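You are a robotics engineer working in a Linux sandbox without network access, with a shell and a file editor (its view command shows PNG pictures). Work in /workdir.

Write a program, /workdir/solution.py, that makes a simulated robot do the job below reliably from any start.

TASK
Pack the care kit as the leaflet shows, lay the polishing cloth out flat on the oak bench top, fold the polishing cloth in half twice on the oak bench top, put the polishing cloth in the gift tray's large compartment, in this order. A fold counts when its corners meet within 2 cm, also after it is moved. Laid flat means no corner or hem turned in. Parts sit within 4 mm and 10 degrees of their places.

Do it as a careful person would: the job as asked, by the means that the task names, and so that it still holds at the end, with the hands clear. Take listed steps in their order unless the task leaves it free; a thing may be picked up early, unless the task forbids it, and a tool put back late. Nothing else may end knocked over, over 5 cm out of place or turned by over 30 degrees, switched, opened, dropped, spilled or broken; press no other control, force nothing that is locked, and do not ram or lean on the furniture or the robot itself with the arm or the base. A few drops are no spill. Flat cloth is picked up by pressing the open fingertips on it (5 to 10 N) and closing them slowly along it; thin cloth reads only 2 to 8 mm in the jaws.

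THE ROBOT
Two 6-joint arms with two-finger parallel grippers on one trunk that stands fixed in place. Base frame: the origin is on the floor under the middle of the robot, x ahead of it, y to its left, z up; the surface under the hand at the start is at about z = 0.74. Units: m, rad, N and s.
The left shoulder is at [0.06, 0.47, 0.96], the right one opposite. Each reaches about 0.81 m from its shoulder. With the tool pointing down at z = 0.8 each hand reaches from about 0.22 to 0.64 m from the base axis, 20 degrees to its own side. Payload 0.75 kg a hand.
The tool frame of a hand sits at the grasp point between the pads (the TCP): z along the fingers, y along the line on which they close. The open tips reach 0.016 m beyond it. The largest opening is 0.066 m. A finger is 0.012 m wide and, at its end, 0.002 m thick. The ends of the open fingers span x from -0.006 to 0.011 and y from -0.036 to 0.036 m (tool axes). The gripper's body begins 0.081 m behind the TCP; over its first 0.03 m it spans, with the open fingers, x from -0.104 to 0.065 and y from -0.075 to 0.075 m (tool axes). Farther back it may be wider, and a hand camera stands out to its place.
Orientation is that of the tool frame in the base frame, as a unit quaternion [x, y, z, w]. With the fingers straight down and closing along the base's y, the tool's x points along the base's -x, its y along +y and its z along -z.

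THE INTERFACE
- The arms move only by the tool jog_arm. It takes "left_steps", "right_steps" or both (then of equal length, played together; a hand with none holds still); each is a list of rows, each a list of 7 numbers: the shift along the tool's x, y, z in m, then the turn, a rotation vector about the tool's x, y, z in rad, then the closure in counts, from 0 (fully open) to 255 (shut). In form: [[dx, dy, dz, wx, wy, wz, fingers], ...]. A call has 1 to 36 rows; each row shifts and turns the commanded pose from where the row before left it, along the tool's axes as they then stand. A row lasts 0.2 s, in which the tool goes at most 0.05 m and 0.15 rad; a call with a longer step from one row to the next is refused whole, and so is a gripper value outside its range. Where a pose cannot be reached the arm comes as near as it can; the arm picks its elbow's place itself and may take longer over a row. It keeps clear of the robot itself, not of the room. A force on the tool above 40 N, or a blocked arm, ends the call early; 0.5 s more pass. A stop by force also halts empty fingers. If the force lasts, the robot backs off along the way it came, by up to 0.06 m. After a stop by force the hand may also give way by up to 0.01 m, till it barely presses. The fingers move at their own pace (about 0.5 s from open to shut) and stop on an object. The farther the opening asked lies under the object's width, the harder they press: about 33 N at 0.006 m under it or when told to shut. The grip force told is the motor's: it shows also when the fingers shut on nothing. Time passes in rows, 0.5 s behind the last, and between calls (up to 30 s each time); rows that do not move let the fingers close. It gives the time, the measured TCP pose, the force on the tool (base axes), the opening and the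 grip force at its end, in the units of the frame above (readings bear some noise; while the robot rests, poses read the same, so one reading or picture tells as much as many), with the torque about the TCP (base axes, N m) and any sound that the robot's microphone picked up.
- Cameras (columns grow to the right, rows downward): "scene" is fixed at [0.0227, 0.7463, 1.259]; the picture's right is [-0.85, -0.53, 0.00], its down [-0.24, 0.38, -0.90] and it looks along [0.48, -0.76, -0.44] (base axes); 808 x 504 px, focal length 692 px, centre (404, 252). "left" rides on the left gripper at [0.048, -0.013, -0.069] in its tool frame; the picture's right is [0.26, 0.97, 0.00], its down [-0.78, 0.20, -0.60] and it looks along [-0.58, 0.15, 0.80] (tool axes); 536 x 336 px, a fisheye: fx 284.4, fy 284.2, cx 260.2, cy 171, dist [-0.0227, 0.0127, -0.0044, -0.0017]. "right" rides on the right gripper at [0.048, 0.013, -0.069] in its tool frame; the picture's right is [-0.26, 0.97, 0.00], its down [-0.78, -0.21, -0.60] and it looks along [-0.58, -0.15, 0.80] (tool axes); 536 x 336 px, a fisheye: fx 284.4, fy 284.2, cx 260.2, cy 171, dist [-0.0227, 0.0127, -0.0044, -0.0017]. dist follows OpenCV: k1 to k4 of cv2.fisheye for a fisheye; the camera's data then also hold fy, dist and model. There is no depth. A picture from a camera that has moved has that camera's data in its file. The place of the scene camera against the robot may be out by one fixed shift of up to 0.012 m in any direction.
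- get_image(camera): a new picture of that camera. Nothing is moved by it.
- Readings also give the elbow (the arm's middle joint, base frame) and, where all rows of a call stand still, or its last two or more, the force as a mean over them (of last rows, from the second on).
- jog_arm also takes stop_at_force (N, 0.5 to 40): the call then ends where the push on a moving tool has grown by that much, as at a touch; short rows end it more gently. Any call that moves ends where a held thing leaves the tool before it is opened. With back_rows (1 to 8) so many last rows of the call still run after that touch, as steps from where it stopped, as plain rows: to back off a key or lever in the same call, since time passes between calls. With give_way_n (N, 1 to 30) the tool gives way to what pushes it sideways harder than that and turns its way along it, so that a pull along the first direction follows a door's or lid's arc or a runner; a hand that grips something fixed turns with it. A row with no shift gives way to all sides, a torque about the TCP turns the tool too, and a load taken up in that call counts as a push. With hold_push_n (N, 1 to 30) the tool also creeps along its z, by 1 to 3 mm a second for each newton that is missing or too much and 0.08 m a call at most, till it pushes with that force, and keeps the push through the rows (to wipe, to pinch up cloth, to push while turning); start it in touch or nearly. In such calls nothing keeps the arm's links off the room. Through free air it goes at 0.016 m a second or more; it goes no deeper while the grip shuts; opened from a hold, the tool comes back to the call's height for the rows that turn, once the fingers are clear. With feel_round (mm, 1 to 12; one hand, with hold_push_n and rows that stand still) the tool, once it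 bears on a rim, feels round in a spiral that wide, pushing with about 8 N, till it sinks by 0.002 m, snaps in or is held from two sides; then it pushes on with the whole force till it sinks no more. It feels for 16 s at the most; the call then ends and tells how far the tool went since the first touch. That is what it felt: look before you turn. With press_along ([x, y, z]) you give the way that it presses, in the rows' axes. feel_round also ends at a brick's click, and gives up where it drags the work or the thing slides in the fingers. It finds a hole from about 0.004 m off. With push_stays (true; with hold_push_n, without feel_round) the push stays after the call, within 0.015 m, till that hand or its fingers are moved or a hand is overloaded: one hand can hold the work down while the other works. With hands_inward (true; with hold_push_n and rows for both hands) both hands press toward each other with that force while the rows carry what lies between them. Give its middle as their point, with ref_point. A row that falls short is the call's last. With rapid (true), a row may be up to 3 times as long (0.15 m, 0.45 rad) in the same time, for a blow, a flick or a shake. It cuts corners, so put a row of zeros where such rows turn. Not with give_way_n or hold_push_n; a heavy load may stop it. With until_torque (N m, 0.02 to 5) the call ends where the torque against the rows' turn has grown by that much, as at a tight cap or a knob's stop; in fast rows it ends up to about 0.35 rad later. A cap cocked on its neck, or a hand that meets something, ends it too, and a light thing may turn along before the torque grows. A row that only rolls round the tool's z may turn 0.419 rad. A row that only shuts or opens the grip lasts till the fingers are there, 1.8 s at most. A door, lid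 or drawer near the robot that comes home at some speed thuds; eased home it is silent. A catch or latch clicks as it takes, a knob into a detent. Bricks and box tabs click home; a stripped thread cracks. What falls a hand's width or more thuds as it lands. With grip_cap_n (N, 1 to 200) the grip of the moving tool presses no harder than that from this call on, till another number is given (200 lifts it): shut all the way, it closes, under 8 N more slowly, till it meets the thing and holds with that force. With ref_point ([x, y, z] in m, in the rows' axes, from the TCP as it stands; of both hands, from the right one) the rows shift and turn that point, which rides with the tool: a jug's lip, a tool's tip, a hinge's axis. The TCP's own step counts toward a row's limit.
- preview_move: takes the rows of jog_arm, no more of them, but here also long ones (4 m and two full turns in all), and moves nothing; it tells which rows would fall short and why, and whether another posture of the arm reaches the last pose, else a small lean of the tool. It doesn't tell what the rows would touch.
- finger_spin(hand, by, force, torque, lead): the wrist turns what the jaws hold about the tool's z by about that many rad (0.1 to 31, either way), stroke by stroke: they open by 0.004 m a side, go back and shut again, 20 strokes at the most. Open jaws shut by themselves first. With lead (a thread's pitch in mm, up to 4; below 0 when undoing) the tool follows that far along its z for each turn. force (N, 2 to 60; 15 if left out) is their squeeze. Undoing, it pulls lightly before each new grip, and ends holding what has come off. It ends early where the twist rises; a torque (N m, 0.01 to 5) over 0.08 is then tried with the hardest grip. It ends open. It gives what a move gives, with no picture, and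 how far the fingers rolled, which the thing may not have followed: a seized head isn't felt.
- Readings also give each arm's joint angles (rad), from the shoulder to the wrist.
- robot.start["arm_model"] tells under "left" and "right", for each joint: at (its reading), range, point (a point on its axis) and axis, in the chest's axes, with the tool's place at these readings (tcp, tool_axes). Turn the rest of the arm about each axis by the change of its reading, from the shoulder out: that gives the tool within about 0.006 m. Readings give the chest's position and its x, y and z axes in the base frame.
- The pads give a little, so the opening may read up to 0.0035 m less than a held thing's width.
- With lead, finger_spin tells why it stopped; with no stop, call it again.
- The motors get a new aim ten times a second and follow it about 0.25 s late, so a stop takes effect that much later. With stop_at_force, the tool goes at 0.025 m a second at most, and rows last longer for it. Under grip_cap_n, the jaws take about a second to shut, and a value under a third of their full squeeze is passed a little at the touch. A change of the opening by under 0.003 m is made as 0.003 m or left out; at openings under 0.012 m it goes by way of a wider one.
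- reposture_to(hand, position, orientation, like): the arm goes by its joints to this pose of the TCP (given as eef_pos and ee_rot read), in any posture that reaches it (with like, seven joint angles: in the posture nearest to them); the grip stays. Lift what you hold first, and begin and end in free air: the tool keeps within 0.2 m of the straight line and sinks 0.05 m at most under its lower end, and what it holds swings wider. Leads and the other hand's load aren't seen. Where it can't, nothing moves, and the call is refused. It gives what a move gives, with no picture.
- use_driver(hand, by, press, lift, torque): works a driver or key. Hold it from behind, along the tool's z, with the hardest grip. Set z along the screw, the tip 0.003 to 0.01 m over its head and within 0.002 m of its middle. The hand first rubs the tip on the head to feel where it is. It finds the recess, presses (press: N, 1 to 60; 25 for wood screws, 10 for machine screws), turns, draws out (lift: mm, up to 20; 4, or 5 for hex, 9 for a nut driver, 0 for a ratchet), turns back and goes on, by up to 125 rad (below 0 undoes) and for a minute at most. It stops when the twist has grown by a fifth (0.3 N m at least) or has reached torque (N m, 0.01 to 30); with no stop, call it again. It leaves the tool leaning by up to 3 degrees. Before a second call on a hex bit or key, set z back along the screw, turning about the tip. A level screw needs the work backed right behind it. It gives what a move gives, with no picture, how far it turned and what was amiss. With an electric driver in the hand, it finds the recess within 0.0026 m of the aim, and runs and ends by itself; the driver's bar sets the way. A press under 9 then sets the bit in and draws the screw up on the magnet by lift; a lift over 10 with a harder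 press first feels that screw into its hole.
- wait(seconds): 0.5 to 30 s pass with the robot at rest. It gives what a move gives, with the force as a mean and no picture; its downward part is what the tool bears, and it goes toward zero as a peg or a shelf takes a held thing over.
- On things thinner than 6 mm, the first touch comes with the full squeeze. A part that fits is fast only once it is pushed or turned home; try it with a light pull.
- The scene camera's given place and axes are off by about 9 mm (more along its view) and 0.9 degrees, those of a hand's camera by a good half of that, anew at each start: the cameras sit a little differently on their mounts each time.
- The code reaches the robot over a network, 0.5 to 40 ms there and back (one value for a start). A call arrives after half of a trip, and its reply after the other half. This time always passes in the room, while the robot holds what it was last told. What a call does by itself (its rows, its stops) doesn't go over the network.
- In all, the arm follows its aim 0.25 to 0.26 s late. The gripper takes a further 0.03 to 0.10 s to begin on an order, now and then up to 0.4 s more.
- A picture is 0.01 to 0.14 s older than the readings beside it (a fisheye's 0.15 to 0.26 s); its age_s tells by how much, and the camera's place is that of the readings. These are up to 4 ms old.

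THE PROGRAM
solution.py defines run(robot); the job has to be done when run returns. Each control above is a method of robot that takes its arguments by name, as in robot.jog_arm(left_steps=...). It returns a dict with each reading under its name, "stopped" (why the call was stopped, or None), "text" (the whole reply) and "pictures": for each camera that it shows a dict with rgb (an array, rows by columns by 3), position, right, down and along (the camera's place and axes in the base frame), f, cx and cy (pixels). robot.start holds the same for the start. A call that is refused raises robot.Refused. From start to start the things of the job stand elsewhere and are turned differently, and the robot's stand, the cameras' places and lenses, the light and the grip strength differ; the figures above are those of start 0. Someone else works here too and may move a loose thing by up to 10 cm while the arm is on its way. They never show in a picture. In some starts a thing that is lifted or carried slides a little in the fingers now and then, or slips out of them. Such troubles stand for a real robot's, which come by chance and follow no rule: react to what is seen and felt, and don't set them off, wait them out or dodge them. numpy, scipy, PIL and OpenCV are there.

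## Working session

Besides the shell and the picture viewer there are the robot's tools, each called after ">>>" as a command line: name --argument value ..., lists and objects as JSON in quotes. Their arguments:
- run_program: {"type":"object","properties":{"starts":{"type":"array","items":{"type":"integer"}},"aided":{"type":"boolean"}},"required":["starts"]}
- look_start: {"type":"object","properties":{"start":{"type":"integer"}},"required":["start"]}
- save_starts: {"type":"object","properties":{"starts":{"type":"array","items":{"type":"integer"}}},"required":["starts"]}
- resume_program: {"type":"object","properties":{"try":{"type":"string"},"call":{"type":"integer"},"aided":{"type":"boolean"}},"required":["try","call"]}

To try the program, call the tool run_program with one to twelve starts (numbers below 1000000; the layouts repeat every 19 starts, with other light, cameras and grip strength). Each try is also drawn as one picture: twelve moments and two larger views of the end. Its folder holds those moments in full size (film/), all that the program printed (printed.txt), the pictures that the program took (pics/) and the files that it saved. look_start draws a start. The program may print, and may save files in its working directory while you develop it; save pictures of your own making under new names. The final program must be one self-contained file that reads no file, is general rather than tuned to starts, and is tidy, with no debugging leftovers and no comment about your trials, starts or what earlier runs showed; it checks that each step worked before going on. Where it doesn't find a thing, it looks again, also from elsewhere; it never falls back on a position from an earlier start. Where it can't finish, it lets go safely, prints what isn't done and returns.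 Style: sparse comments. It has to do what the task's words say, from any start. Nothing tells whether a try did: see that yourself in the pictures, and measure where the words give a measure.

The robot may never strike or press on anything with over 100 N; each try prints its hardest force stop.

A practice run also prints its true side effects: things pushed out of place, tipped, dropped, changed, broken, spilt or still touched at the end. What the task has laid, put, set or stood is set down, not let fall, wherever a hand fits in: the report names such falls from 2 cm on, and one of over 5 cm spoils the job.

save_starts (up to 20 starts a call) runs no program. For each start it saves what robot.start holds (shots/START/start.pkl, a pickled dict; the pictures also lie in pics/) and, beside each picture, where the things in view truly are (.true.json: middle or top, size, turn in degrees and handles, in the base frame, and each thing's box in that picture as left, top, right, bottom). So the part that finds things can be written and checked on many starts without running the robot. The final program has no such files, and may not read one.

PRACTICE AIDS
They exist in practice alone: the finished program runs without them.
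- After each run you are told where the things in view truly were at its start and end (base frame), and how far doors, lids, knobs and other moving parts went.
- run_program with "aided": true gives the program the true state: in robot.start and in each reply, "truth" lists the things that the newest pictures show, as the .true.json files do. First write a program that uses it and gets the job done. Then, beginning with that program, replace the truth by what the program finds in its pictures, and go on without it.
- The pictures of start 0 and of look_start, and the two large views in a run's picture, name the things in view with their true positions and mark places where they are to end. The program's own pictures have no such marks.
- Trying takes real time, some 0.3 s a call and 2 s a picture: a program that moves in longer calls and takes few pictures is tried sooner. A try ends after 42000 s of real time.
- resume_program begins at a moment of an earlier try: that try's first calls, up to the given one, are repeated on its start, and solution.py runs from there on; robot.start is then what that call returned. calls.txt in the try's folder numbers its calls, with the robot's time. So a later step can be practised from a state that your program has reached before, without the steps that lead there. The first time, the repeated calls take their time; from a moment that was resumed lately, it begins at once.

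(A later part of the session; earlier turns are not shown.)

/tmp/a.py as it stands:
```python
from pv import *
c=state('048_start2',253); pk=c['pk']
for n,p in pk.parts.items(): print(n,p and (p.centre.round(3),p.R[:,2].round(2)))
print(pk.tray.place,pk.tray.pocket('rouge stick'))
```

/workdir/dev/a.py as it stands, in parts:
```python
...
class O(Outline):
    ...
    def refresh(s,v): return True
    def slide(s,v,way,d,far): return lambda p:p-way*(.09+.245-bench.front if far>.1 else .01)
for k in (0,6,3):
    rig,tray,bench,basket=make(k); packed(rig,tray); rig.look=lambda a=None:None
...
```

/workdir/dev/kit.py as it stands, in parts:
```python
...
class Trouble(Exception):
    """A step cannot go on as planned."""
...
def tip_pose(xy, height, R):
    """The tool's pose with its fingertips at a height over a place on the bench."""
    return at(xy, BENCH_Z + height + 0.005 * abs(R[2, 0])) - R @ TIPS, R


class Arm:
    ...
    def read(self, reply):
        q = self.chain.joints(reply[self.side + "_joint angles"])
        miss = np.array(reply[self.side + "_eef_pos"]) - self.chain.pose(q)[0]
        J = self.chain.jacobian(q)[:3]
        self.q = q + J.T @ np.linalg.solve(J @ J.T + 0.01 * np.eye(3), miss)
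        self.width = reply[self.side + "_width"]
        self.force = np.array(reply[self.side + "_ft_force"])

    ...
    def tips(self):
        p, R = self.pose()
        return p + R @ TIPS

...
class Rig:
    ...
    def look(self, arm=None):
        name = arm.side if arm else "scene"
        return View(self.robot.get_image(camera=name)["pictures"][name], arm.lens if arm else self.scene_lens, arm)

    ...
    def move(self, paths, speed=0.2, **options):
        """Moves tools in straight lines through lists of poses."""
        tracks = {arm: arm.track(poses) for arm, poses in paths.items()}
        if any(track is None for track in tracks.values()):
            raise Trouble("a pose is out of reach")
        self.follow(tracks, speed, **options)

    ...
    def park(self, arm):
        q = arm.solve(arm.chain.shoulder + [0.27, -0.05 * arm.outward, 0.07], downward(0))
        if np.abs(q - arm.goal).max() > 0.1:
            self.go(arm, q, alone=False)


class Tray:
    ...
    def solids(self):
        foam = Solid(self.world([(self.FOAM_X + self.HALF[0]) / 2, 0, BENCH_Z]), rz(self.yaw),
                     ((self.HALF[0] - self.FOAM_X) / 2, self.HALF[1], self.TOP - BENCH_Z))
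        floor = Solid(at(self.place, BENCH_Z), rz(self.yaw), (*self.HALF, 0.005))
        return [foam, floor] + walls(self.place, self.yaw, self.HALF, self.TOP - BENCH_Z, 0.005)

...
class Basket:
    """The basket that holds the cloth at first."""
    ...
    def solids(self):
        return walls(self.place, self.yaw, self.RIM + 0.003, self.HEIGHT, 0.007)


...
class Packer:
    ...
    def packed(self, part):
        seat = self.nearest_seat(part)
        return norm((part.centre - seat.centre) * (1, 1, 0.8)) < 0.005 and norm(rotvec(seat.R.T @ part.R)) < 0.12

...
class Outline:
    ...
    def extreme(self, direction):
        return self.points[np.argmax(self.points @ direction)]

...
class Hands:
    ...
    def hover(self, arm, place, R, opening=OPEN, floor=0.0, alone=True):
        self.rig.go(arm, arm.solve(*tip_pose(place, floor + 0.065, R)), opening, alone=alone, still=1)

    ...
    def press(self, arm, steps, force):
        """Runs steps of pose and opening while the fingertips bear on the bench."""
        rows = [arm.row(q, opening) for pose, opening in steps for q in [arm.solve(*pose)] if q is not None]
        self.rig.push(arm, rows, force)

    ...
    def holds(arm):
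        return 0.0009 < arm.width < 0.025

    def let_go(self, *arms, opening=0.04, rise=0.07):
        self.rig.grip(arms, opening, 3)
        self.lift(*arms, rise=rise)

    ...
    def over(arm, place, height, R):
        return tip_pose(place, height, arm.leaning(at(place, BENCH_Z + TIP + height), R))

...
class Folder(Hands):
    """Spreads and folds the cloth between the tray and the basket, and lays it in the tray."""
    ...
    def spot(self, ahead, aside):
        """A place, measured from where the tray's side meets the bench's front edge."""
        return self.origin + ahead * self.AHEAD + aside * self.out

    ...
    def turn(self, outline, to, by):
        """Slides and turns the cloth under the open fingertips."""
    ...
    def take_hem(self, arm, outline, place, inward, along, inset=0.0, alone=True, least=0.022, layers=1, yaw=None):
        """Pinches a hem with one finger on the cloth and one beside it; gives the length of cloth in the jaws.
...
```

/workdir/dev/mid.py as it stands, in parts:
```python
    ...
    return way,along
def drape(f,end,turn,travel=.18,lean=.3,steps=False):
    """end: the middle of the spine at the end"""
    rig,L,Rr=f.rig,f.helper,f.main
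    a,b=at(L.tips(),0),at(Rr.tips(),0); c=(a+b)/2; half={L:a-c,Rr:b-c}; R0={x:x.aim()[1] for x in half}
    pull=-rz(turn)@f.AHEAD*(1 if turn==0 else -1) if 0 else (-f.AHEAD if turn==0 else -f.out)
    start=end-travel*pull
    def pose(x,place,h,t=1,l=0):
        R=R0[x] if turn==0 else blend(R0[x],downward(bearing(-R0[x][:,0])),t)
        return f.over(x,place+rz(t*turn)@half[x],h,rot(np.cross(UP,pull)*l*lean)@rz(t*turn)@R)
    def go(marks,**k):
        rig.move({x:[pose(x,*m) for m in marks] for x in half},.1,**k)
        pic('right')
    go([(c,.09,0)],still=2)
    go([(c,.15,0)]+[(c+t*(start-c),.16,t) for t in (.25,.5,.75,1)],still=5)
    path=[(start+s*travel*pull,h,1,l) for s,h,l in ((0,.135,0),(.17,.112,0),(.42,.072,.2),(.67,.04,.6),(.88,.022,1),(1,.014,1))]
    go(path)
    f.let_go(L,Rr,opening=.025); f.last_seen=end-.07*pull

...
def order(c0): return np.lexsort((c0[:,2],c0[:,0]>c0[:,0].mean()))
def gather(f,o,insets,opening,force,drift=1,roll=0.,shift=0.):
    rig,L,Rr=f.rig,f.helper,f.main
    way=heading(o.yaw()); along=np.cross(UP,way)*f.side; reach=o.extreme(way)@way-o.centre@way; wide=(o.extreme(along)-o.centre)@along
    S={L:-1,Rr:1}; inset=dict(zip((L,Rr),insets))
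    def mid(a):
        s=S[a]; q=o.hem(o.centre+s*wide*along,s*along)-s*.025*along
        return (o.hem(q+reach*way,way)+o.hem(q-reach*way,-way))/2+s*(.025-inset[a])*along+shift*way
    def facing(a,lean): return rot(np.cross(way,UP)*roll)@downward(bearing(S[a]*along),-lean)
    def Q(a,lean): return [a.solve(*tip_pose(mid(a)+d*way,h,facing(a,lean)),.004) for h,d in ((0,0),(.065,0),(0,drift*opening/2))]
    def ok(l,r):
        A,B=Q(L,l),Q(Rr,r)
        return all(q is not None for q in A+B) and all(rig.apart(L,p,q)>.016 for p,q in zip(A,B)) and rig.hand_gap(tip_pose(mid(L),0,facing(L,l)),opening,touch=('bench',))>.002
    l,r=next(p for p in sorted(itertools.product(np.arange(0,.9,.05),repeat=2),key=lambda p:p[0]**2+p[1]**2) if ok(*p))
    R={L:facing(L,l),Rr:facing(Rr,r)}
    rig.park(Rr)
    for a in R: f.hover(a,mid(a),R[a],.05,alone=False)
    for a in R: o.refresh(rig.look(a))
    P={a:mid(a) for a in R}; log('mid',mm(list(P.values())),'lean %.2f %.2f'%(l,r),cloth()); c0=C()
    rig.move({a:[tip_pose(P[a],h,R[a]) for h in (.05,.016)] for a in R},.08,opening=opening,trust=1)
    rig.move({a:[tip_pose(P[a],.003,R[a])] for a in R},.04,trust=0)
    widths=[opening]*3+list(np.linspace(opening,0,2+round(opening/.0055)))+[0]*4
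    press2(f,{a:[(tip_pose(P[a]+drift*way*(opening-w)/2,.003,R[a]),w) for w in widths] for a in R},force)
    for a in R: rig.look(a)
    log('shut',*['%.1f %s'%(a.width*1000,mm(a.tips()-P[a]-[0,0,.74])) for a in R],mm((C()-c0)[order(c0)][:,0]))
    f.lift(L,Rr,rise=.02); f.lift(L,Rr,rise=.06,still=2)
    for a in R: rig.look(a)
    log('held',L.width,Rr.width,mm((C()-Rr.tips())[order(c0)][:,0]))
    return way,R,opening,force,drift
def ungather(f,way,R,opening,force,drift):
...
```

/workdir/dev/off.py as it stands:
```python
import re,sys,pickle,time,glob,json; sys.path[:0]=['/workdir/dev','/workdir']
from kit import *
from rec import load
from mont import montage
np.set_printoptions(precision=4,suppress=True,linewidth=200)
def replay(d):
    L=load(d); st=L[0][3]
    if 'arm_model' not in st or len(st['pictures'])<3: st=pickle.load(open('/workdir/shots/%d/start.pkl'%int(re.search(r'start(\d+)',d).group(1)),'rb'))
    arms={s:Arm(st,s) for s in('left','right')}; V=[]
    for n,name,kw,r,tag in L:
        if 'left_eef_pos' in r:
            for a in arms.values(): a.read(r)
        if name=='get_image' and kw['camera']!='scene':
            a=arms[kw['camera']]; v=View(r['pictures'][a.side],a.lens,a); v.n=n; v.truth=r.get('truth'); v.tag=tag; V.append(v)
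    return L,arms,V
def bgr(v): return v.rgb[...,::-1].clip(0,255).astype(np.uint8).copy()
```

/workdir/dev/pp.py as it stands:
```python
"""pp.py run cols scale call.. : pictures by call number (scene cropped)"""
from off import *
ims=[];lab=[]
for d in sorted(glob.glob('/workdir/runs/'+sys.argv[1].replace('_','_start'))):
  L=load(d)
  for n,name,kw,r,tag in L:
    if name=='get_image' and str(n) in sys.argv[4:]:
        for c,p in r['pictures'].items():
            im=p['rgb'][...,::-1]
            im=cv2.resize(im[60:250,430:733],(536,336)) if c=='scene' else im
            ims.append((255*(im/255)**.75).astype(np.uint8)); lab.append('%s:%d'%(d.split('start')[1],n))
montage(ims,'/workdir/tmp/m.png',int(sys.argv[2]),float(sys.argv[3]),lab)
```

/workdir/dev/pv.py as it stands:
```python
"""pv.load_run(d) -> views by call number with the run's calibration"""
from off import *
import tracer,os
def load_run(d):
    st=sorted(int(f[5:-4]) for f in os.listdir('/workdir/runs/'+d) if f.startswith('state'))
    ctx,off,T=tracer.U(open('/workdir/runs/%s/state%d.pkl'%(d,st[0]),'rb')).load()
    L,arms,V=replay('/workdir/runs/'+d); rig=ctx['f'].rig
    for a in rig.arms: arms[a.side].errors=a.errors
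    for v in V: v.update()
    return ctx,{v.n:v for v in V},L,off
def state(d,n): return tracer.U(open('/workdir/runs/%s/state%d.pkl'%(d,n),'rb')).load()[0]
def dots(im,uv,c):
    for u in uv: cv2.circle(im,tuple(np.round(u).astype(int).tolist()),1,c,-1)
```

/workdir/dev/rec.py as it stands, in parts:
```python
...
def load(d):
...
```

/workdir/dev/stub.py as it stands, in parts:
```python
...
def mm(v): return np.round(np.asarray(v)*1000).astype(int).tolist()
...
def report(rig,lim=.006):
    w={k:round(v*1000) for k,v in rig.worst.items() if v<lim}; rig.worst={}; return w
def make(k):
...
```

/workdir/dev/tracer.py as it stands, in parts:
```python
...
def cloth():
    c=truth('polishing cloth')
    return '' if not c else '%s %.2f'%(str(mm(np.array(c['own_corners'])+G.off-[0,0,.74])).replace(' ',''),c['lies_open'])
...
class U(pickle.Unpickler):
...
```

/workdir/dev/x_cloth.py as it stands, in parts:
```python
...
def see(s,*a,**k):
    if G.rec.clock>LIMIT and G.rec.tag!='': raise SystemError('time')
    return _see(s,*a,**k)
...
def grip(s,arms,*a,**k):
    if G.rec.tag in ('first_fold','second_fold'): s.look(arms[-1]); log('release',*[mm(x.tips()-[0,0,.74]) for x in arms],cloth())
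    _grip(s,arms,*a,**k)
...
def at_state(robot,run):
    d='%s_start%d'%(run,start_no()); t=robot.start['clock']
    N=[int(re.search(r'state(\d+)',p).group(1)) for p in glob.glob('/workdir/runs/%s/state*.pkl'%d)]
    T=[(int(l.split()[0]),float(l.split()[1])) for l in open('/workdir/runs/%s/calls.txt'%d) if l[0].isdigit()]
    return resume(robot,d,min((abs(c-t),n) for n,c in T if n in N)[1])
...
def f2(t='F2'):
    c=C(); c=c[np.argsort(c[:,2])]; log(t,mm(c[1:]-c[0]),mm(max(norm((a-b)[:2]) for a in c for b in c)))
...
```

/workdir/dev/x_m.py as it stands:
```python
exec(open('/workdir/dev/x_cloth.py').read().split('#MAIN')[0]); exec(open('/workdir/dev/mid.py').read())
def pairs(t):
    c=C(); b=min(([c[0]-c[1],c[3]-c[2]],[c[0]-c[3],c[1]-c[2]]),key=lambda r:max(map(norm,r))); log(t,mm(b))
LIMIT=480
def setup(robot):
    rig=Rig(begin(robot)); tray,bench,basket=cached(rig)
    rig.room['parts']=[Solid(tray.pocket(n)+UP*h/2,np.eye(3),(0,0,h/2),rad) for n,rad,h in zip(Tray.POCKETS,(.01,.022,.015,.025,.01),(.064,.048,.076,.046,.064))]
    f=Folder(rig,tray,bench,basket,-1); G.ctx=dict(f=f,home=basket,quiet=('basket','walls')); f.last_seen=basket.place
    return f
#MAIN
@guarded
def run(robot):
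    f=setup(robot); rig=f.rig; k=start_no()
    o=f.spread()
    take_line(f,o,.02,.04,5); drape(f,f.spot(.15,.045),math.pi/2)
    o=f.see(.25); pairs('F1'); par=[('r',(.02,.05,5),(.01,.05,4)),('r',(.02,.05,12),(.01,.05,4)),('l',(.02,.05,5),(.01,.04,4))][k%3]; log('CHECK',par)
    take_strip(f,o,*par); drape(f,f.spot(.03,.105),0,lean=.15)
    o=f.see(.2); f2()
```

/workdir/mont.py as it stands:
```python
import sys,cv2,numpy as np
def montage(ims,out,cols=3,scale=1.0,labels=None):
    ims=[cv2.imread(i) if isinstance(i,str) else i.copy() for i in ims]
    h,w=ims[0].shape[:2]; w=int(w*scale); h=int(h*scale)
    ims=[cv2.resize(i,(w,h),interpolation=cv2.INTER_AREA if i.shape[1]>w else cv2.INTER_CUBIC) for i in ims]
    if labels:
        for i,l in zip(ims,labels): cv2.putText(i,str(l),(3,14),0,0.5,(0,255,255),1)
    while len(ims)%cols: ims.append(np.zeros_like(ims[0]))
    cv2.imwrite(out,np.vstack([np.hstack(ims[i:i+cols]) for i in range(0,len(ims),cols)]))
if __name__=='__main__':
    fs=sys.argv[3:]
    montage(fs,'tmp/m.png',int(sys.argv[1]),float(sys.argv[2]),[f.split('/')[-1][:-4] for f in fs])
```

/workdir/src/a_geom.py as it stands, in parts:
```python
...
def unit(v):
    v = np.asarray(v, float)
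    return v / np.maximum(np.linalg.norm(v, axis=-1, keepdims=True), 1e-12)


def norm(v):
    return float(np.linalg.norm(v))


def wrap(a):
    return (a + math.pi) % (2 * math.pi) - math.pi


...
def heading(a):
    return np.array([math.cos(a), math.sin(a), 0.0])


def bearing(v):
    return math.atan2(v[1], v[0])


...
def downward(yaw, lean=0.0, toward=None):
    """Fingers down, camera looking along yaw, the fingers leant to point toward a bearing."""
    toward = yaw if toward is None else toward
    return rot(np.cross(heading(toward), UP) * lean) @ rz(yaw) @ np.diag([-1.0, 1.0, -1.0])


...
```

```bash
cd /workdir/dev; cat >> mid.py <<'E'

def wedge(f,arm,o,place,inward,lean=.6,yaw=None,alone=True,bites=(.008,.013,.018)):
    rig=f.rig; R=downward(wrap(2*bearing(inward)+math.pi)/2 if yaw is None else yaw,lean,bearing(inward))
    for bite in bites:
        f.hover(arm,o.hem(place,-inward),R,.04,alone=alone)
        o.refresh(rig.look(arm)); spine=o.hem(place,-inward)
        def pose(depth,opening,height=.001): return tip_pose(spine+depth*inward,height,R)[0]+R[:,1]*np.sign(R[2,1])*opening/2,R
        rig.move({arm:[pose(-.014,.04,h) for h in (.04,.014)]},.08,trust=1)
        rig.move({arm:[pose(-.014,.04)]},.04,trust=0)
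        steps=[(-.014,.04),*np.linspace((-.014,.04),(bite,.04),5),*np.linspace((bite,.04),(bite+.004,0),8)]+[(bite+.004,0)]*2
        f.press(arm,[(pose(*s),s[1]) for s in steps],3)
        rig.look(arm); log('wedge',mm(spine),mm(arm.tips()-spine-[0,0,.74]),'%.1f'%(arm.width*1000),cloth())
        if f.holds(arm): return bite
        f.let_go(arm,opening=.02)
    raise Trouble('no wedge')
def ends(f,o,shift=0.,lean=.6,roll=.3,travel=.16,least=.028,taut=.003):
    rig,L,Rr=f.rig,f.helper,f.main
    way=heading(o.yaw()); along=np.cross(UP,way)*f.side; wide=(o.extreme(along)-o.centre)@along
    def mid(s):
        q=o.hem(o.centre+s*wide*along,s*along)-s*.025*along
        return o.hem((o.hem(q+.13*way,way)+o.hem(q-.13*way,-way))/2+shift*way,s*along)
    a,b=mid(-1),mid(1); W=norm(b-a)
    bite=f.take_hem(Rr,o,b,-along,way,least=least,layers=2)
    R=downward(bearing(way),lean,bearing(-along))
    rig.move({Rr:[tip_pose(Rr.tips()+.003*along,.012,R)]},.08)
    o.refresh(rig.look(Rr)); a=at(Rr.tips(),0)+unit(a-b)*(W-bite)
    span=W-bite-wedge(f,L,o,a,along,alone=False)+taut
    c=(at(L.tips(),0)+at(Rr.tips(),0))/2; log('span',mm([W,span,norm(L.tips()-Rr.tips())]))
    end=f.spot(.04,(c-f.origin)@f.out); start=end+travel*f.AHEAD
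    S={L:-1,Rr:1}
    def pose(x,place,h,l=0): return f.over(x,place+S[x]*span/2*f.out,h,ry(-l*roll)@downward(0,lean,bearing(-S[x]*f.out)))
    def go(marks,**k):
        rig.move({x:[pose(x,*m) for m in marks] for x in S},.1,**k); pic('right','left')
    go([(c,.04),(c,.09)],still=2)
    go([(c,.15),(start,.16)],still=5)
    go([(start-s*travel*f.AHEAD,h,l) for s,h,l in ((0,.14,0),(.17,.116,0),(.42,.076,.2),(.67,.044,.6),(.88,.024,1),(1,.012,1))])
    rig.grip(list(S),.012,2)
    rig.move({x:[(x.aim()[0]+S[x]*d*f.out+h*UP,x.aim()[1]) for d,h in ((.015,.003),(.035,.012),(.04,.06))] for x in S},.06)
    f.last_seen=end+.07*f.AHEAD
E
cat > x_r.py <<'E'
exec(open('/workdir/dev/x_m.py').read().split('\n#MAIN')[0]); LIMIT=2000
def variant():
    n=int(open('/workdir/tmp/n').read()); open('/workdir/tmp/n','w').write(str(n+1)); return eval(open('/workdir/tmp/v').read())[n]
#MAIN
@guarded
def run(robot):
    f=at_state(robot,'085')['f']; par=variant()
    o=f.see(.25); log('CHECK',par); f.turn(o,f.spot(.15,.135),0); o=f.see(.25)
    ends(f,o,**par)
    o=f.see(.2); f2()
E
cp x_r.py ../solution.py; echo 0 > ../tmp/n; echo "[dict()]" > ../tmp/v
cat a.py | head -30; cat > k2.py <<'E'
exec(open('a.py').read().split('for k in')[0]); exec(open('mid.py').read())
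pic=lambda *a:0; log=lambda *a:print('  ',*a) if a[0] in('lean','span','mid') else 0; cloth=lambda:''; C=lambda:np.zeros((4,3))
for k in (0,6):
  for aside in (.12,.135,.15):
    rig,tray,bench,basket=make(k); packed(rig,tray); rig.look=lambda a=None:None
    f=Folder(rig,tray,bench,basket,-1); f.basket=Basket(f.spot(.47,.45),0.); rig.room['basket']=f.basket.solids()
    try:
        rig.park(f.helper); rig.park(f.main)
        ends(f,O(f.spot(.15,aside),(.137,.069))); print(k,aside,report(rig,.012))
    except Trouble as e: import traceback; print(k,aside,e,getattr(Arm,'why',''),[(x.name,x.lineno) for x in traceback.extract_tb(e.__traceback__)])
E
python3 k2.py
```

```text
from stub import *
class O(Outline):
    def __init__(s,c,half,yaw=0):
        s.z=.742; s.blur=np.zeros(s.PLAN.shape,np.float32); s.trace(s.PLAN.fill(rectangle(c,yaw,np.array(half)))); s.hidden=[]
    def refresh(s,v): return True
    def slide(s,v,way,d,far): return lambda p:p-way*(.09+.245-bench.front if far>.1 else .01)
for k in (0,6,3):
    rig,tray,bench,basket=make(k); packed(rig,tray); rig.look=lambda a=None:None
    f=Folder(rig,tray,bench,basket,-1); f.basket=Basket(f.spot(.47,.45),0.); rig.room['basket']=f.basket.solids()
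    flat=lambda yaw=0:O(f.home,(.137,.137),yaw); f.see=lambda *a:(rig.park(f.helper),flat())[1]
    for name,fn in dict(unroll=lambda:f.unroll(flat()),lay=lambda:f.open_out(flat()),f1=lambda:f.first_fold(flat()),f1b=lambda:f.first_fold(flat(.09)),f1c=lambda:f.first_fold(flat(-.09)),
        f2=lambda:f.second_fold(O(f.spot(.14,.185),(.07,.137))),stow=lambda:f.stow(O(f.spot(.14,.25),(.07,.07)))).items():
        try: rig.park(f.helper); rig.park(f.main); fn(); print(k,name,report(rig))
        except Trouble as e: print(k,name,e,getattr(Arm,'why',''))
   span [138, 105, 120]
0 0.12 {'tray': 1}
   span [138, 105, 120]
0 0.135 {'tray': 7}
   span [138, 105, 120]
0 0.15 {}
   span [138, 105, 120]
6 0.12 {'tray': 1, 'pitch': 8}
   span [138, 105, 120]
6 0.135 {'tray': 8, 'pitch': 12}
   span [138, 105, 120]
6 0.15 {}
```

```bash
cd /workdir; sed -i 's/f.spot(.15,.135)/f.spot(.15,.14)/' dev/x_r.py; cp dev/x_r.py solution.py
```

```text
(no output)
```

>>> resume_program --try "085_start12" --call 154 --aided true

```text
start 12: the program ran to its end; ended at 398 s after 53 calls; force stops 0; side effects: care basket was pushed out of place; care cloth is still touched; picture: runs/088_start12/film.png
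truly, at the start (base frame, m): silver dip jar middle [0.455, 0.251, 0.772], turned -118.0 degrees; gem wash bottle middle [0.636, 0.231, 0.755], turned -93.0 degrees; rouge stick middle [0.391, 0.206, 0.769], turned 108.0 degrees; polish stick middle [0.277, 0.283, 0.772], turned 47.0 degrees; buffing block middle [0.34, 0.315, 0.768], turned -17.0 degrees; polishing cloth middle [0.513, -0.402, 0.759], its own corners [[0.621, -0.333, 0.781], [0.442, -0.305, 0.745], [0.402, -0.459, 0.745], [0.583, -0.478, 0.747]], 41% lying open; oak bench top top [0.645, 0.085, 0.74], turned -90.0 degrees; gift tray's large compartment top [0.396, 0.085, 0.745], turned -90.0 degrees; care goods board middle [0.44, 0.265, 0.744], turned -90.0 degrees; gift tray middle [0.43, 0.085, 0.753], turned -90.0 degrees; small basket middle [0.51, -0.4, 0.77], turned -105.0 degrees
truly, at the end (base frame, m): silver dip jar middle [0.455, 0.251, 0.772], turned -118.0 degrees; gem wash bottle middle [0.636, 0.231, 0.755], turned -93.0 degrees; rouge stick middle [0.391, 0.206, 0.769], turned 108.0 degrees; polish stick middle [0.277, 0.283, 0.772], turned 47.0 degrees; buffing block middle [0.34, 0.315, 0.768], turned -17.0 degrees; polishing cloth middle [0.407, -0.179, 0.745], its own corners [[0.548, -0.245, 0.741], [0.274, -0.229, 0.741], [0.282, -0.244, 0.746], [0.515, -0.265, 0.741]], 50% lying open; oak bench top top [0.645, 0.085, 0.74], turned -90.0 degrees; gift tray's large compartment top [0.396, 0.085, 0.745], turned -90.0 degrees; gift tray middle [0.43, 0.085, 0.753], turned -90.0 degrees; small basket middle [0.719, -0.478, 0.77], turned -90.0 degrees; care goods board middle [0.44, 0.265, 0.744], turned -90.0 degrees; care kit leaflet middle [0.792, 0.108, 0.873], turned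 -100.0 degrees
```

```bash
cd /workdir; cat runs/088_start12/log.txt; cd dev; cat > pl.sh <<'E'
# pl.sh RUN_START cols scale first count : pictures from a call on
d=/workdir/runs/$(echo $1 | sed 's/_/_start/')
python3 /workdir/dev/pp.py $1 $2 $3 $(grep get_image $d/calls.txt | awk -v f=$4 '$1>=f{print $1}' | head -$5)
E
sh pl.sh 088_12 4 0.65 178 16
```

```text
 161  333  see@154  share 0.50 c[415, -126] short 77  w24.8/66.0 [[554,-196,1],[279,-189,1],[278,-190,10],[552,-194,5]] 0.51
 161  333  CHECK {}
 166  342  turn@161   w24.8/66.0 [[554,-224,1],[278,-217,1],[277,-218,10],[551,-222,5]] 0.50
 174  353  see@166  share 0.49 c[413, -156] short 77  w24.8/66.0 [[554,-224,1],[278,-217,1],[277,-218,10],[551,-222,5]] 0.50
 181  368   pinch right True 2.4 [106, -30, -21]
 181  368  take_hem@174 right 0.028 w24.8/2.4 [[552,-241,1],[279,-226,1],[291,-242,5],[522,-256,1]] 0.50
 189  379  wedge [410, -114, 0] [3, -8, 18] 39.8 [[552,-241,1],[279,-226,1],[287,-241,6],[519,-261,1]] 0.50
 197  387  wedge [410, -112, 0] [2, -10, 18] 40.1 [[552,-242,1],[278,-226,1],[286,-241,6],[519,-262,1]] 0.50
 205  395  wedge [410, -112, 0] [2, -11, 18] 39.8 [[552,-242,1],[278,-226,1],[286,-241,6],[519,-262,1]] 0.50
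 207  398  EXC Trouble('no wedge') [('run', 9), ('ends', 116), ('wedge', 104)]
```

View /workdir/tmp/m.png

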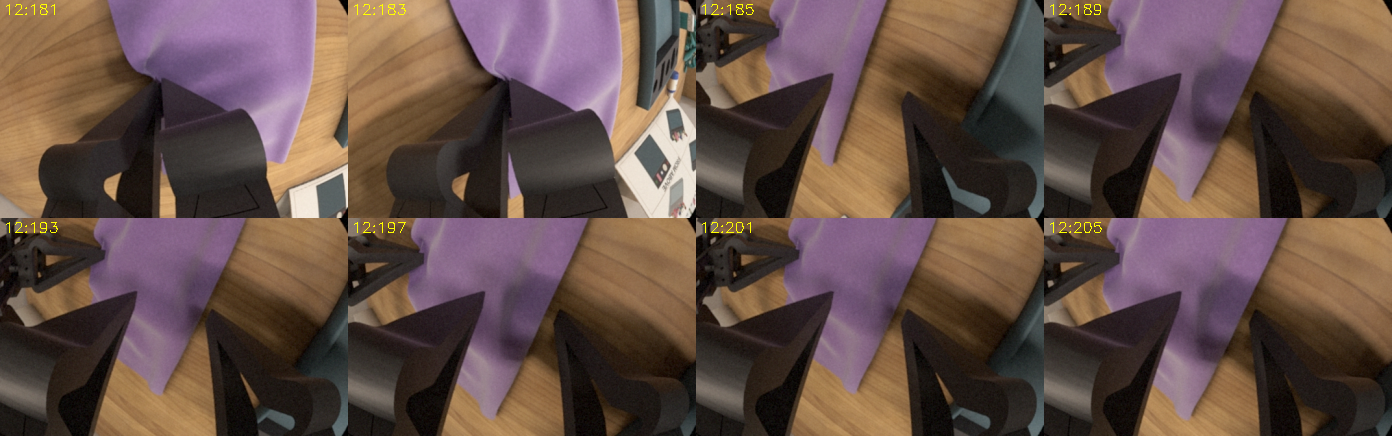

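```bash
cd /workdir/dev; python3 - <<'E'
from off import *
L=load('/workdir/runs/088_start12')
for n,name,kw,r,tag in L:
    if n in (187,188,196): print(n,name,{k:(v if 'steps' not in k else len(v)) for k,v in kw.items()},r.get('stopped'),r['text'][:500])
E
```

```text
187 jog_arm {'left_steps': 2} None clock: 378.5
left_eef_pos: [0.4085, -0.1113, 0.7677]
left_ee_rot: [-0.007, 0.955, -0.297, -0.011]
left_ft_force: [4.2, -5.7, 4.0]
left_ft_torque: [0.24, 0.12, -0.16]
left_width: 0.0398
left_grasp_force: 0.0
left_joint angles: [0.925, 1.169, 0.0, 0.707, 0.501, 0.838, 0.679]
left_elbow: [0.2399, 0.2307, 1.0218]
right_eef_pos: [0.4097, -0.2348, 0.7613]
right_ee_rot: [-0.004, 0.956, 0.292, -0.02]
right_ft_force: [2.6, 0.9, 4.1]
right_ft_torque: [-0.2, -0.2, -0.09]
right_width: 0.0024
right_grasp_for
188 jog_arm {'left_steps': 3, 'hold_push_n': 3, 'press_along': [-4.946578354365762e-07, 0.56463986004009, 0.8253374027957674]} None clock: 379.6
left_eef_pos: [0.41, -0.1143, 0.7662]
left_ee_rot: [-0.012, 0.955, -0.298, -0.014]
left_ft_force: [-15.5, 23.7, 11.1]
left_ft_torque: [0.0, -0.01, 0.08]
left_width: 0.0398
left_grasp_force: 0.0
left_joint angles: [0.927, 1.196, 0.0, 0.66, 0.492, 0.855, 0.705]
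left_elbow: [0.2411, 0.2291, 1.014]
right_eef_pos: [0.4098, -0.2349, 0.7613]
right_ee_rot: [-0.004, 0.956, 0.292, -0.02]
right_ft_force: [0.9, 1.7, 3.4]
right_ft_torque: [-0.18, -0.18, -0.08]
right_width: 0.0024
right_grasp_for
196 jog_arm {'left_steps': 3, 'hold_push_n': 3, 'press_along': [-5.354614629554621e-07, 0.5646398162325124, 0.825337432765913]} None clock: 387.4
left_eef_pos: [0.409, -0.1139, 0.7662]
left_ee_rot: [-0.009, 0.955, -0.296, -0.013]
left_ft_force: [-16.4, 23.2, 6.2]
left_ft_torque: [-0.15, -0.1, 0.13]
left_width: 0.0401
left_grasp_force: 0.8
left_joint angles: [0.927, 1.19, 0.0, 0.67, 0.492, 0.852, 0.7]
left_elbow: [0.24, 0.2289, 1.0159]
right_eef_pos: [0.4098, -0.235, 0.7612]
right_ee_rot: [-0.004, 0.956, 0.292, -0.02]
right_ft_force: [1.7, 0.9, 3.3]
right_ft_torque: [-0.22, -0.19, -0.08]
right_width: 0.0024
right_grasp_force: 
```

```bash
cd /workdir/dev; python3 - <<'E'
s=open('mid.py').read()
s=s.replace("def drape(f,end,turn,travel=.18,lean=.3,steps=False):","def drape(f,end,turn,travel=.18,lean=.3,span=None):")
s=s.replace("half={L:a-c,Rr:b-c}; R0","k=span/norm(b-a) if span else 1; half={L:k*(a-c),Rr:k*(b-c)}; R0")
s=s.replace("    return way,R,opening,force,drift","    return norm(P[L]-P[Rr])")
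open('mid.py','w').write(s)
s=open('x_r.py').read()
s=s[:s.index("    o=f.see(.25); log")]+'''    o=f.see(.25); log('CHECK',par)
    w=gather(f,o,*par); drape(f,f.spot(.03,.105),0,lean=.15,span=w+.003)
    o=f.see(.2); f2()
'''
open('x_r.py','w').write(s)
E
cp x_r.py ../solution.py; echo 0 > ../tmp/n; echo "[((.012,.018),.04,6,0,0),((.012,.018),.04,6,1,0),((.012,.018),.044,9,0,.03)]" > ../tmp/v
```

```text
(no output)
```

>>> resume_program --try "085_start12" --call 154 --aided true

```text
start 12: the program ran to its end; ended at 383 s after 36 calls; force stops 0; side effects: care basket was pushed out of place; picture: runs/089_start12/film.png
truly, at the start (base frame, m): silver dip jar middle [0.455, 0.251, 0.772], turned -118.0 degrees; gem wash bottle middle [0.636, 0.231, 0.755], turned -93.0 degrees; rouge stick middle [0.391, 0.206, 0.769], turned 108.0 degrees; polish stick middle [0.277, 0.283, 0.772], turned 47.0 degrees; buffing block middle [0.34, 0.315, 0.768], turned -17.0 degrees; polishing cloth middle [0.513, -0.402, 0.759], its own corners [[0.621, -0.333, 0.781], [0.442, -0.305, 0.745], [0.402, -0.459, 0.745], [0.583, -0.478, 0.747]], 41% lying open; oak bench top top [0.645, 0.085, 0.74], turned -90.0 degrees; gift tray's large compartment top [0.396, 0.085, 0.745], turned -90.0 degrees; care goods board middle [0.44, 0.265, 0.744], turned -90.0 degrees; gift tray middle [0.43, 0.085, 0.753], turned -90.0 degrees; small basket middle [0.51, -0.4, 0.77], turned -105.0 degrees
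truly, at the end (base frame, m): silver dip jar middle [0.455, 0.251, 0.772], turned -118.0 degrees; gem wash bottle middle [0.636, 0.231, 0.755], turned -93.0 degrees; rouge stick middle [0.391, 0.206, 0.769], turned 108.0 degrees; polish stick middle [0.277, 0.283, 0.772], turned 47.0 degrees; buffing block middle [0.34, 0.315, 0.768], turned -17.0 degrees; polishing cloth middle [0.334, -0.114, 0.752], its own corners [[0.424, -0.159, 0.742], [0.399, -0.143, 0.742], [0.367, -0.163, 0.745], [0.413, -0.186, 0.742]], 27% lying open; oak bench top top [0.645, 0.085, 0.74], turned -90.0 degrees; gift tray's large compartment top [0.396, 0.085, 0.745], turned -90.0 degrees; gift tray middle [0.43, 0.085, 0.753], turned -90.0 degrees; care goods board middle [0.44, 0.265, 0.744], turned -90.0 degrees
```

>>> resume_program --try "085_start12" --call 154 --aided true

```text
start 12: the program ran to its end; ended at 381 s after 36 calls; force stops 0; side effects: care basket was pushed out of place; picture: runs/090_start12/film.png
truly, at the start (base frame, m): silver dip jar middle [0.455, 0.251, 0.772], turned -118.0 degrees; gem wash bottle middle [0.636, 0.231, 0.755], turned -93.0 degrees; rouge stick middle [0.391, 0.206, 0.769], turned 108.0 degrees; polish stick middle [0.277, 0.283, 0.772], turned 47.0 degrees; buffing block middle [0.34, 0.315, 0.768], turned -17.0 degrees; polishing cloth middle [0.513, -0.402, 0.759], its own corners [[0.621, -0.333, 0.781], [0.442, -0.305, 0.745], [0.402, -0.459, 0.745], [0.583, -0.478, 0.747]], 41% lying open; oak bench top top [0.645, 0.085, 0.74], turned -90.0 degrees; gift tray's large compartment top [0.396, 0.085, 0.745], turned -90.0 degrees; care goods board middle [0.44, 0.265, 0.744], turned -90.0 degrees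; gift tray middle [0.43, 0.085, 0.753], turned -90.0 degrees; small basket middle [0.51, -0.4, 0.77], turned -105.0 degrees
truly, at the end (base frame, m): silver dip jar middle [0.455, 0.251, 0.772], turned -118.0 degrees; gem wash bottle middle [0.636, 0.231, 0.755], turned -93.0 degrees; rouge stick middle [0.391, 0.206, 0.769], turned 108.0 degrees; polish stick middle [0.277, 0.283, 0.772], turned 47.0 degrees; buffing block middle [0.34, 0.315, 0.768], turned -17.0 degrees; polishing cloth middle [0.353, -0.16, 0.749], its own corners [[0.394, -0.254, 0.741], [0.4, -0.226, 0.741], [0.362, -0.248, 0.741], [0.4, -0.239, 0.747]], 28% lying open; oak bench top top [0.645, 0.085, 0.74], turned -90.0 degrees; gift tray's large compartment top [0.396, 0.085, 0.745], turned -90.0 degrees; gift tray middle [0.43, 0.085, 0.753], turned -90.0 degrees; care goods board middle [0.44, 0.265, 0.744], turned -90.0 degrees
```

```bash
cd /workdir; tail -n +2 runs/089_start12/log.txt runs/090_start12/log.txt; cd dev; python3 pp.py '0[89][90]_12' 5 0.55 170 171 175 179 188
```

```text
==> runs/089_start12/log.txt <==
 161  333  CHECK ((0.012, 0.018), 0.04, 6, 0, 0)
 166  345  mid [[412, -73, 0], [412, -187, 0]] lean 0.35 0.25 [[554,-196,1],[279,-189,1],[278,-190,10],[552,-194,5]] 0.51
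 169  353  stopped stopped in row 11 (right hand): the held thing left the tool; the commanded pose is now the measured one
 171  353  shut 3.2 [6, -7, 9] 5.3 [2, 2, 6] [7, 15, -4, -16]
 175  356  held 0.0028 0.002 [-84, -74, 96, 85]
 177  357  pic [417, -76, 92] [411, -190, 92] [[495,-192,1],[335,-166,1],[345,-177,5],[486,-191,2]] 0.28
 179  360  pic [468, -73, 166] [466, -184, 159] [[499,-136,19],[452,-140,26],[435,-157,40],[482,-172,32]] 0.13
 181  364  pic [294, -71, 19] [293, -186, 19] [[427,-155,3],[402,-141,1],[371,-160,6],[415,-182,1]] 0.26
 190  382  see@183  share 0.28 c[341, -115] short 105  w25.4/66.0 [[428,-156,2],[403,-140,2],[371,-160,5],[417,-183,2]] 0.27
 190  382  F2 [[-25, 16, 0], [-11, -27, 0], [-57, -4, 3]] 57

==> runs/090_start12/log.txt <==
 161  332  CHECK ((0.012, 0.018), 0.04, 6, 1, 0)
 166  344  mid [[412, -74, 0], [412, -186, 0]] lean 0.40 0.15 [[554,-196,1],[279,-189,1],[278,-190,10],[552,-194,5]] 0.51
 171  351  shut 1.9 [21, -12, 10] 2.4 [22, 3, 6] [33, 35, 5, 3]
 175  354  held 0.0 0.0024 [-70, -66, 85, 85]
 177  356  pic [435, -76, 89] [431, -192, 89] [[510,-235,1],[369,-235,1],[373,-238,6],[509,-226,7]] 0.35
 179  359  pic [470, -71, 168] [468, -187, 159] [[472,-243,43],[489,-224,38],[446,-235,52],[491,-222,49]] 0.16
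 181  362  pic [293, -69, 14] [293, -187, 17] [[398,-251,1],[403,-223,1],[365,-244,1],[402,-234,8]] 0.27
 190  381  see@183  share 0.26 c[359, -163] short 109  w24.7/66.0 [[398,-251,1],[404,-223,1],[366,-245,1],[404,-236,7]] 0.28
 190  381  F2 [[6, 28, 0], [-32, 6, 0], [6, 15, 6]] 44
```

View /workdir/tmp/m.png

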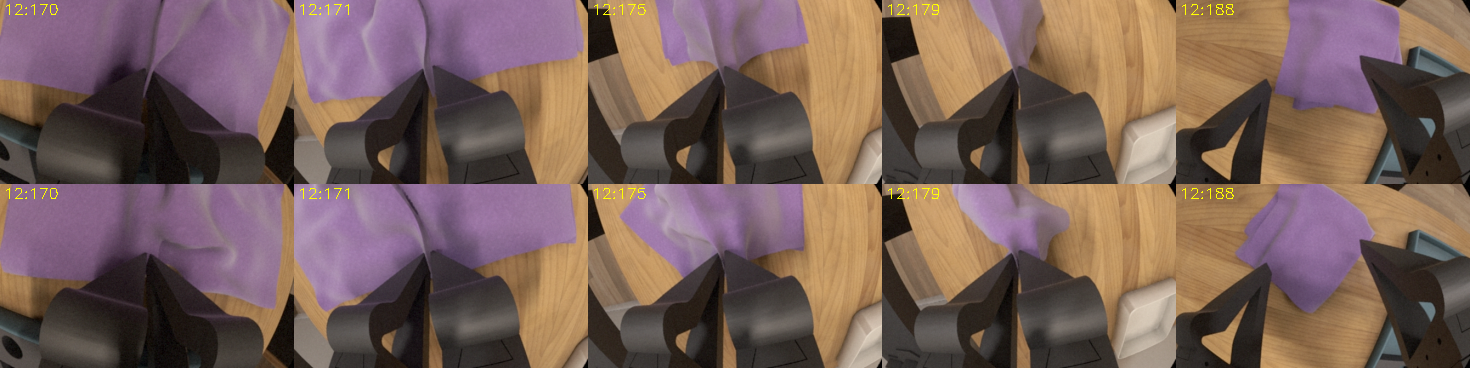

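```bash
cd /workdir/dev; python3 - <<'E'
s=open('mid.py').read()
s=s.replace("roll=0.,shift=0.):","roll=0.,shift=0.,out=(.011,.004)):")
s=s.replace("[(tip_pose(P[a]+drift*way*(opening-w)/2,.003,R[a]),w) for w in widths]","[(tip_pose(P[a]+drift*way*(opening-w)/2+S[a]*along*out[a is Rr]*min(1,(k+1)/6),.003,R[a]),w) for k,w in enumerate(widths)]")
open('mid.py','w').write(s)
E
echo 0 > ../tmp/n; echo "[((.014,.02),.066,8,0,0),((.014,.02),.066,8,0,.025)]" > ../tmp/v
```

```text
(no output)
```

>>> resume_program --try "085_start12" --call 154 --aided true

```text
start 12: the program ran to its end; ended at 369 s after 19 calls; force stops 0; side effects: care basket was pushed out of place; care cloth is still touched; picture: runs/091_start12/film.png
truly, at the start (base frame, m): silver dip jar middle [0.455, 0.251, 0.772], turned -118.0 degrees; gem wash bottle middle [0.636, 0.231, 0.755], turned -93.0 degrees; rouge stick middle [0.391, 0.206, 0.769], turned 108.0 degrees; polish stick middle [0.277, 0.283, 0.772], turned 47.0 degrees; buffing block middle [0.34, 0.315, 0.768], turned -17.0 degrees; polishing cloth middle [0.513, -0.402, 0.759], its own corners [[0.621, -0.333, 0.781], [0.442, -0.305, 0.745], [0.402, -0.459, 0.745], [0.583, -0.478, 0.747]], 41% lying open; oak bench top top [0.645, 0.085, 0.74], turned -90.0 degrees; gift tray's large compartment top [0.396, 0.085, 0.745], turned -90.0 degrees; care goods board middle [0.44, 0.265, 0.744], turned -90.0 degrees; gift tray middle [0.43, 0.085, 0.753], turned -90.0 degrees; small basket middle [0.51, -0.4, 0.77], turned -105.0 degrees
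truly, at the end (base frame, m): silver dip jar middle [0.455, 0.251, 0.772], turned -118.0 degrees; gem wash bottle middle [0.636, 0.231, 0.755], turned -93.0 degrees; rouge stick middle [0.391, 0.206, 0.769], turned 108.0 degrees; polish stick middle [0.277, 0.283, 0.772], turned 47.0 degrees; buffing block middle [0.34, 0.315, 0.768], turned -17.0 degrees; polishing cloth middle [0.413, -0.119, 0.765], its own corners [[0.529, -0.169, 0.741], [0.32, -0.181, 0.741], [0.334, -0.201, 0.742], [0.503, -0.183, 0.741]], 39% lying open; oak bench top top [0.645, 0.085, 0.74], turned -90.0 degrees; gift tray's large compartment top [0.396, 0.085, 0.745], turned -90.0 degrees; gift tray middle [0.43, 0.085, 0.753], turned -90.0 degrees; care goods board middle [0.44, 0.265, 0.744], turned -90.0 degrees; care kit leaflet middle [0.792, 0.108, 0.873], turned -100.0 degrees; small basket middle [0.719, -0.478, 0.77], turned -90.0 degrees
```

>>> resume_program --try "085_start12" --call 154 --aided true

```text
start 12: the program ran to its end; ended at 387 s after 36 calls; force stops 0; side effects: care basket was pushed out of place; picture: runs/092_start12/film.png
truly, at the start (base frame, m): silver dip jar middle [0.455, 0.251, 0.772], turned -118.0 degrees; gem wash bottle middle [0.636, 0.231, 0.755], turned -93.0 degrees; rouge stick middle [0.391, 0.206, 0.769], turned 108.0 degrees; polish stick middle [0.277, 0.283, 0.772], turned 47.0 degrees; buffing block middle [0.34, 0.315, 0.768], turned -17.0 degrees; polishing cloth middle [0.513, -0.402, 0.759], its own corners [[0.621, -0.333, 0.781], [0.442, -0.305, 0.745], [0.402, -0.459, 0.745], [0.583, -0.478, 0.747]], 41% lying open; oak bench top top [0.645, 0.085, 0.74], turned -90.0 degrees; gift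 tray's large compartment top [0.396, 0.085, 0.745], turned -90.0 degrees; care goods board middle [0.44, 0.265, 0.744], turned -90.0 degrees; gift tray middle [0.43, 0.085, 0.753], turned -90.0 degrees; small basket middle [0.51, -0.4, 0.77], turned -105.0 degrees
truly, at the end (base frame, m): silver dip jar middle [0.455, 0.251, 0.772], turned -118.0 degrees; gem wash bottle middle [0.636, 0.231, 0.755], turned -93.0 degrees; rouge stick middle [0.391, 0.206, 0.769], turned 108.0 degrees; polish stick middle [0.277, 0.283, 0.772], turned 47.0 degrees; buffing block middle [0.34, 0.315, 0.768], turned -17.0 degrees; polishing cloth middle [0.338, -0.112, 0.749], its own corners [[0.442, -0.137, 0.741], [0.402, -0.164, 0.741], [0.373, -0.19, 0.741], [0.416, -0.178, 0.744]], 32% lying open; oak bench top top [0.645, 0.085, 0.74], turned -90.0 degrees; gift tray's large compartment top [0.396, 0.085, 0.745], turned -90.0 degrees; gift tray middle [0.43, 0.085, 0.753], turned -90.0 degrees; care goods board middle [0.44, 0.265, 0.744], turned -90.0 degrees
```

```bash
cd /workdir; tail -n +2 runs/091_start12/log.txt runs/092_start12/log.txt; cd dev; python3 pp.py '09[12]_12' 5 0.55 170 171 175 179 188
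```

```text
==> runs/091_start12/log.txt <==
 161  333  CHECK ((0.014, 0.02), 0.066, 8, 0, 0)
 166  345  mid [[412, -75, 0], [412, -185, 0]] lean 0.35 0.30 [[554,-196,1],[279,-189,1],[278,-190,10],[552,-194,5]] 0.51
 171  366  shut 4.0 [10, -3, 9] 9.1 [11, 1, 7] [34, 39, 9, -5]
 173  368    stopped an arm has not got to its goal
 173  368  EXC Stopped('an arm has not got to its goal') [('run', 9), ('gather', 81), ('lift', 1735), ('move', 584), ('follow', 68), ('follow', 577), ('play', 555)]

==> runs/092_start12/log.txt <==
 161  332  CHECK ((0.014, 0.02), 0.066, 8, 0, 0.025)
 166  344  mid [[412, -76, 0], [412, -184, 0]] lean 0.35 0.25 [[554,-196,1],[279,-189,1],[278,-190,10],[552,-194,5]] 0.51
 171  357  shut 3.1 [11, -4, 9] 8.2 [12, 1, 7] [31, 38, 12, -2]
 175  360  held 0.003 0.008 [-95, -80, 116, 93]
 177  361  pic [412, -74, 81] [415, -185, 87] [[514,-170,1],[336,-175,1],[353,-192,1],[491,-183,1]] 0.33
 179  364  pic [467, -73, 157] [469, -184, 156] [[489,-117,1],[458,-161,30],[427,-174,53],[484,-173,31]] 0.13
 181  368  pic [293, -73, 18] [295, -184, 18] [[444,-133,1],[405,-161,1],[378,-187,1],[418,-175,4]] 0.29
 190  386  see@183  share 0.33 c[347, -111] short 103  w24.7/66.0 [[446,-134,1],[406,-161,1],[377,-187,1],[420,-175,4]] 0.32
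 190  386  F2 [[-40, -27, 0], [-69, -53, 0], [-26, -41, 3]] 87
```

View /workdir/tmp/m.png

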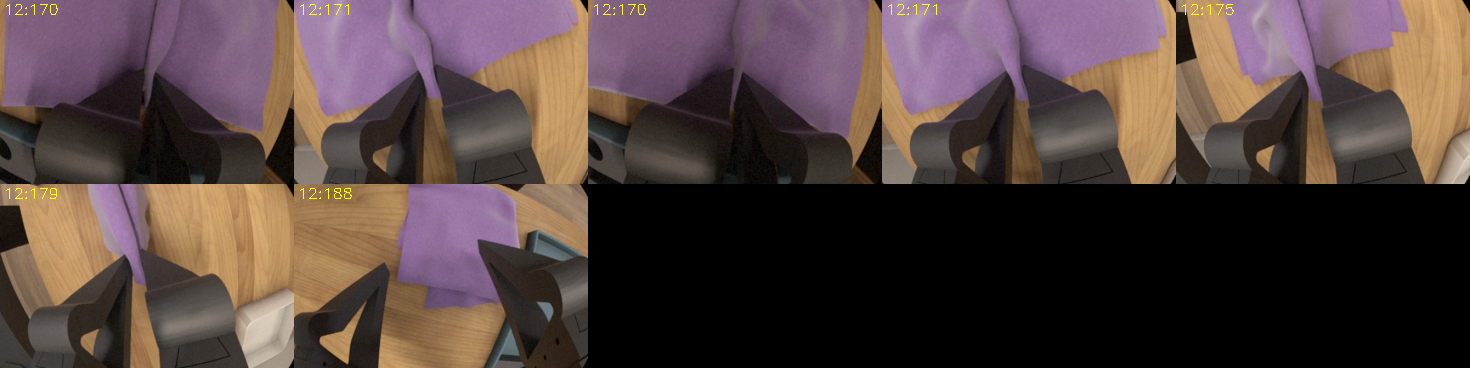

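```bash
cd /workdir/dev; python3 - <<'E'
from off import *
import tracer
from tracer import U
for run in ('087','089','091','092'):
    L=load('/workdir/runs/%s_start12'%run); rig=U(open('/workdir/runs/085_start12/state154.pkl','rb')).load()[0]['f'].rig
    for n,name,kw,r,tag in L:
        if n in (168,169):
            s=''
            for a in rig.arms:
                a.read(r); p,R=a.pose(); y=R[:,1]*np.sign(R[0,1]); s+=' | %s tilt %.3f yaw %.3f tips %s F %s T %s'%(a.side[0],y[2],y[1],np.round((a.tips()-[0,0,.74])*1000),a.force,r[a.side+'_ft_torque'])
            print(run,n,s)
E
```

```text
087 168  | l tilt 0.004 yaw -0.002 tips [413. -77.  10.] F [-14.2  16.4   6.7] T [0.28, 0.15, -0.13] | r tilt 0.006 yaw -0.000 tips [ 413. -186.    6.] F [0.4 1.2 8. ] T [-0.16, 0.18, 0.07]
087 169  | l tilt 0.013 yaw -0.005 tips [438. -87.  10.] F [-18.4  20.1  10.7] T [-0.32, -0.11, 0.07] | r tilt 0.009 yaw 0.006 tips [ 441. -182.    6.] F [-12.6  -4.4  11.4] T [0.06, -0.22, 0.02]
089 168  | l tilt 0.009 yaw -0.002 tips [414. -75.   9.] F [-9.5 14.   7.7] T [0.28, 0.16, -0.11] | r tilt -0.006 yaw -0.002 tips [ 411. -187.    6.] F [-9.6 -5.5 10.2] T [-0.17, 0.16, 0.1]
089 169  | l tilt 0.014 yaw 0.007 tips [418. -81.   9.] F [ 4.7 -5.9  1.2] T [0.27, 0.14, -0.07] | r tilt 0.007 yaw -0.002 tips [ 414. -185.    6.] F [4.4 2.6 1.3] T [-0.11, 0.24, 0.07]
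091 168  | l tilt 0.006 yaw -0.007 tips [413. -77.  10.] F [-15.8  19.8   5.8] T [0.22, 0.12, -0.07] | r tilt -0.004 yaw -0.002 tips [ 411. -185.    7.] F [-9.1 -4.3  9.4] T [-0.1, 0.04, 0.09]
091 169  | l tilt 0.039 yaw 0.005 tips [422. -78.   9.] F [-3.1  3.2 12.1] T [-0.07, -0.01, 0.0] | r tilt 0.044 yaw -0.013 tips [ 423. -184.    7.] F [-3.  -1.  12.2] T [0.09, -0.02, -0.06]
092 168  | l tilt 0.026 yaw -0.010 tips [413. -78.  10.] F [-11.2  16.1   7.8] T [0.27, 0.26, -0.12] | r tilt 0.030 yaw -0.000 tips [ 412. -184.    7.] F [-2.5 -2.5  9.3] T [-0.17, 0.44, 0.15]
092 169  | l tilt 0.060 yaw 0.001 tips [424. -79.   9.] F [-3.6  6.  11.6] T [-0.13, 0.02, 0.01] | r tilt 0.076 yaw -0.007 tips [ 424. -183.    7.] F [ 2.6  1.2 11.7] T [0.01, 0.12, 0.01]
```

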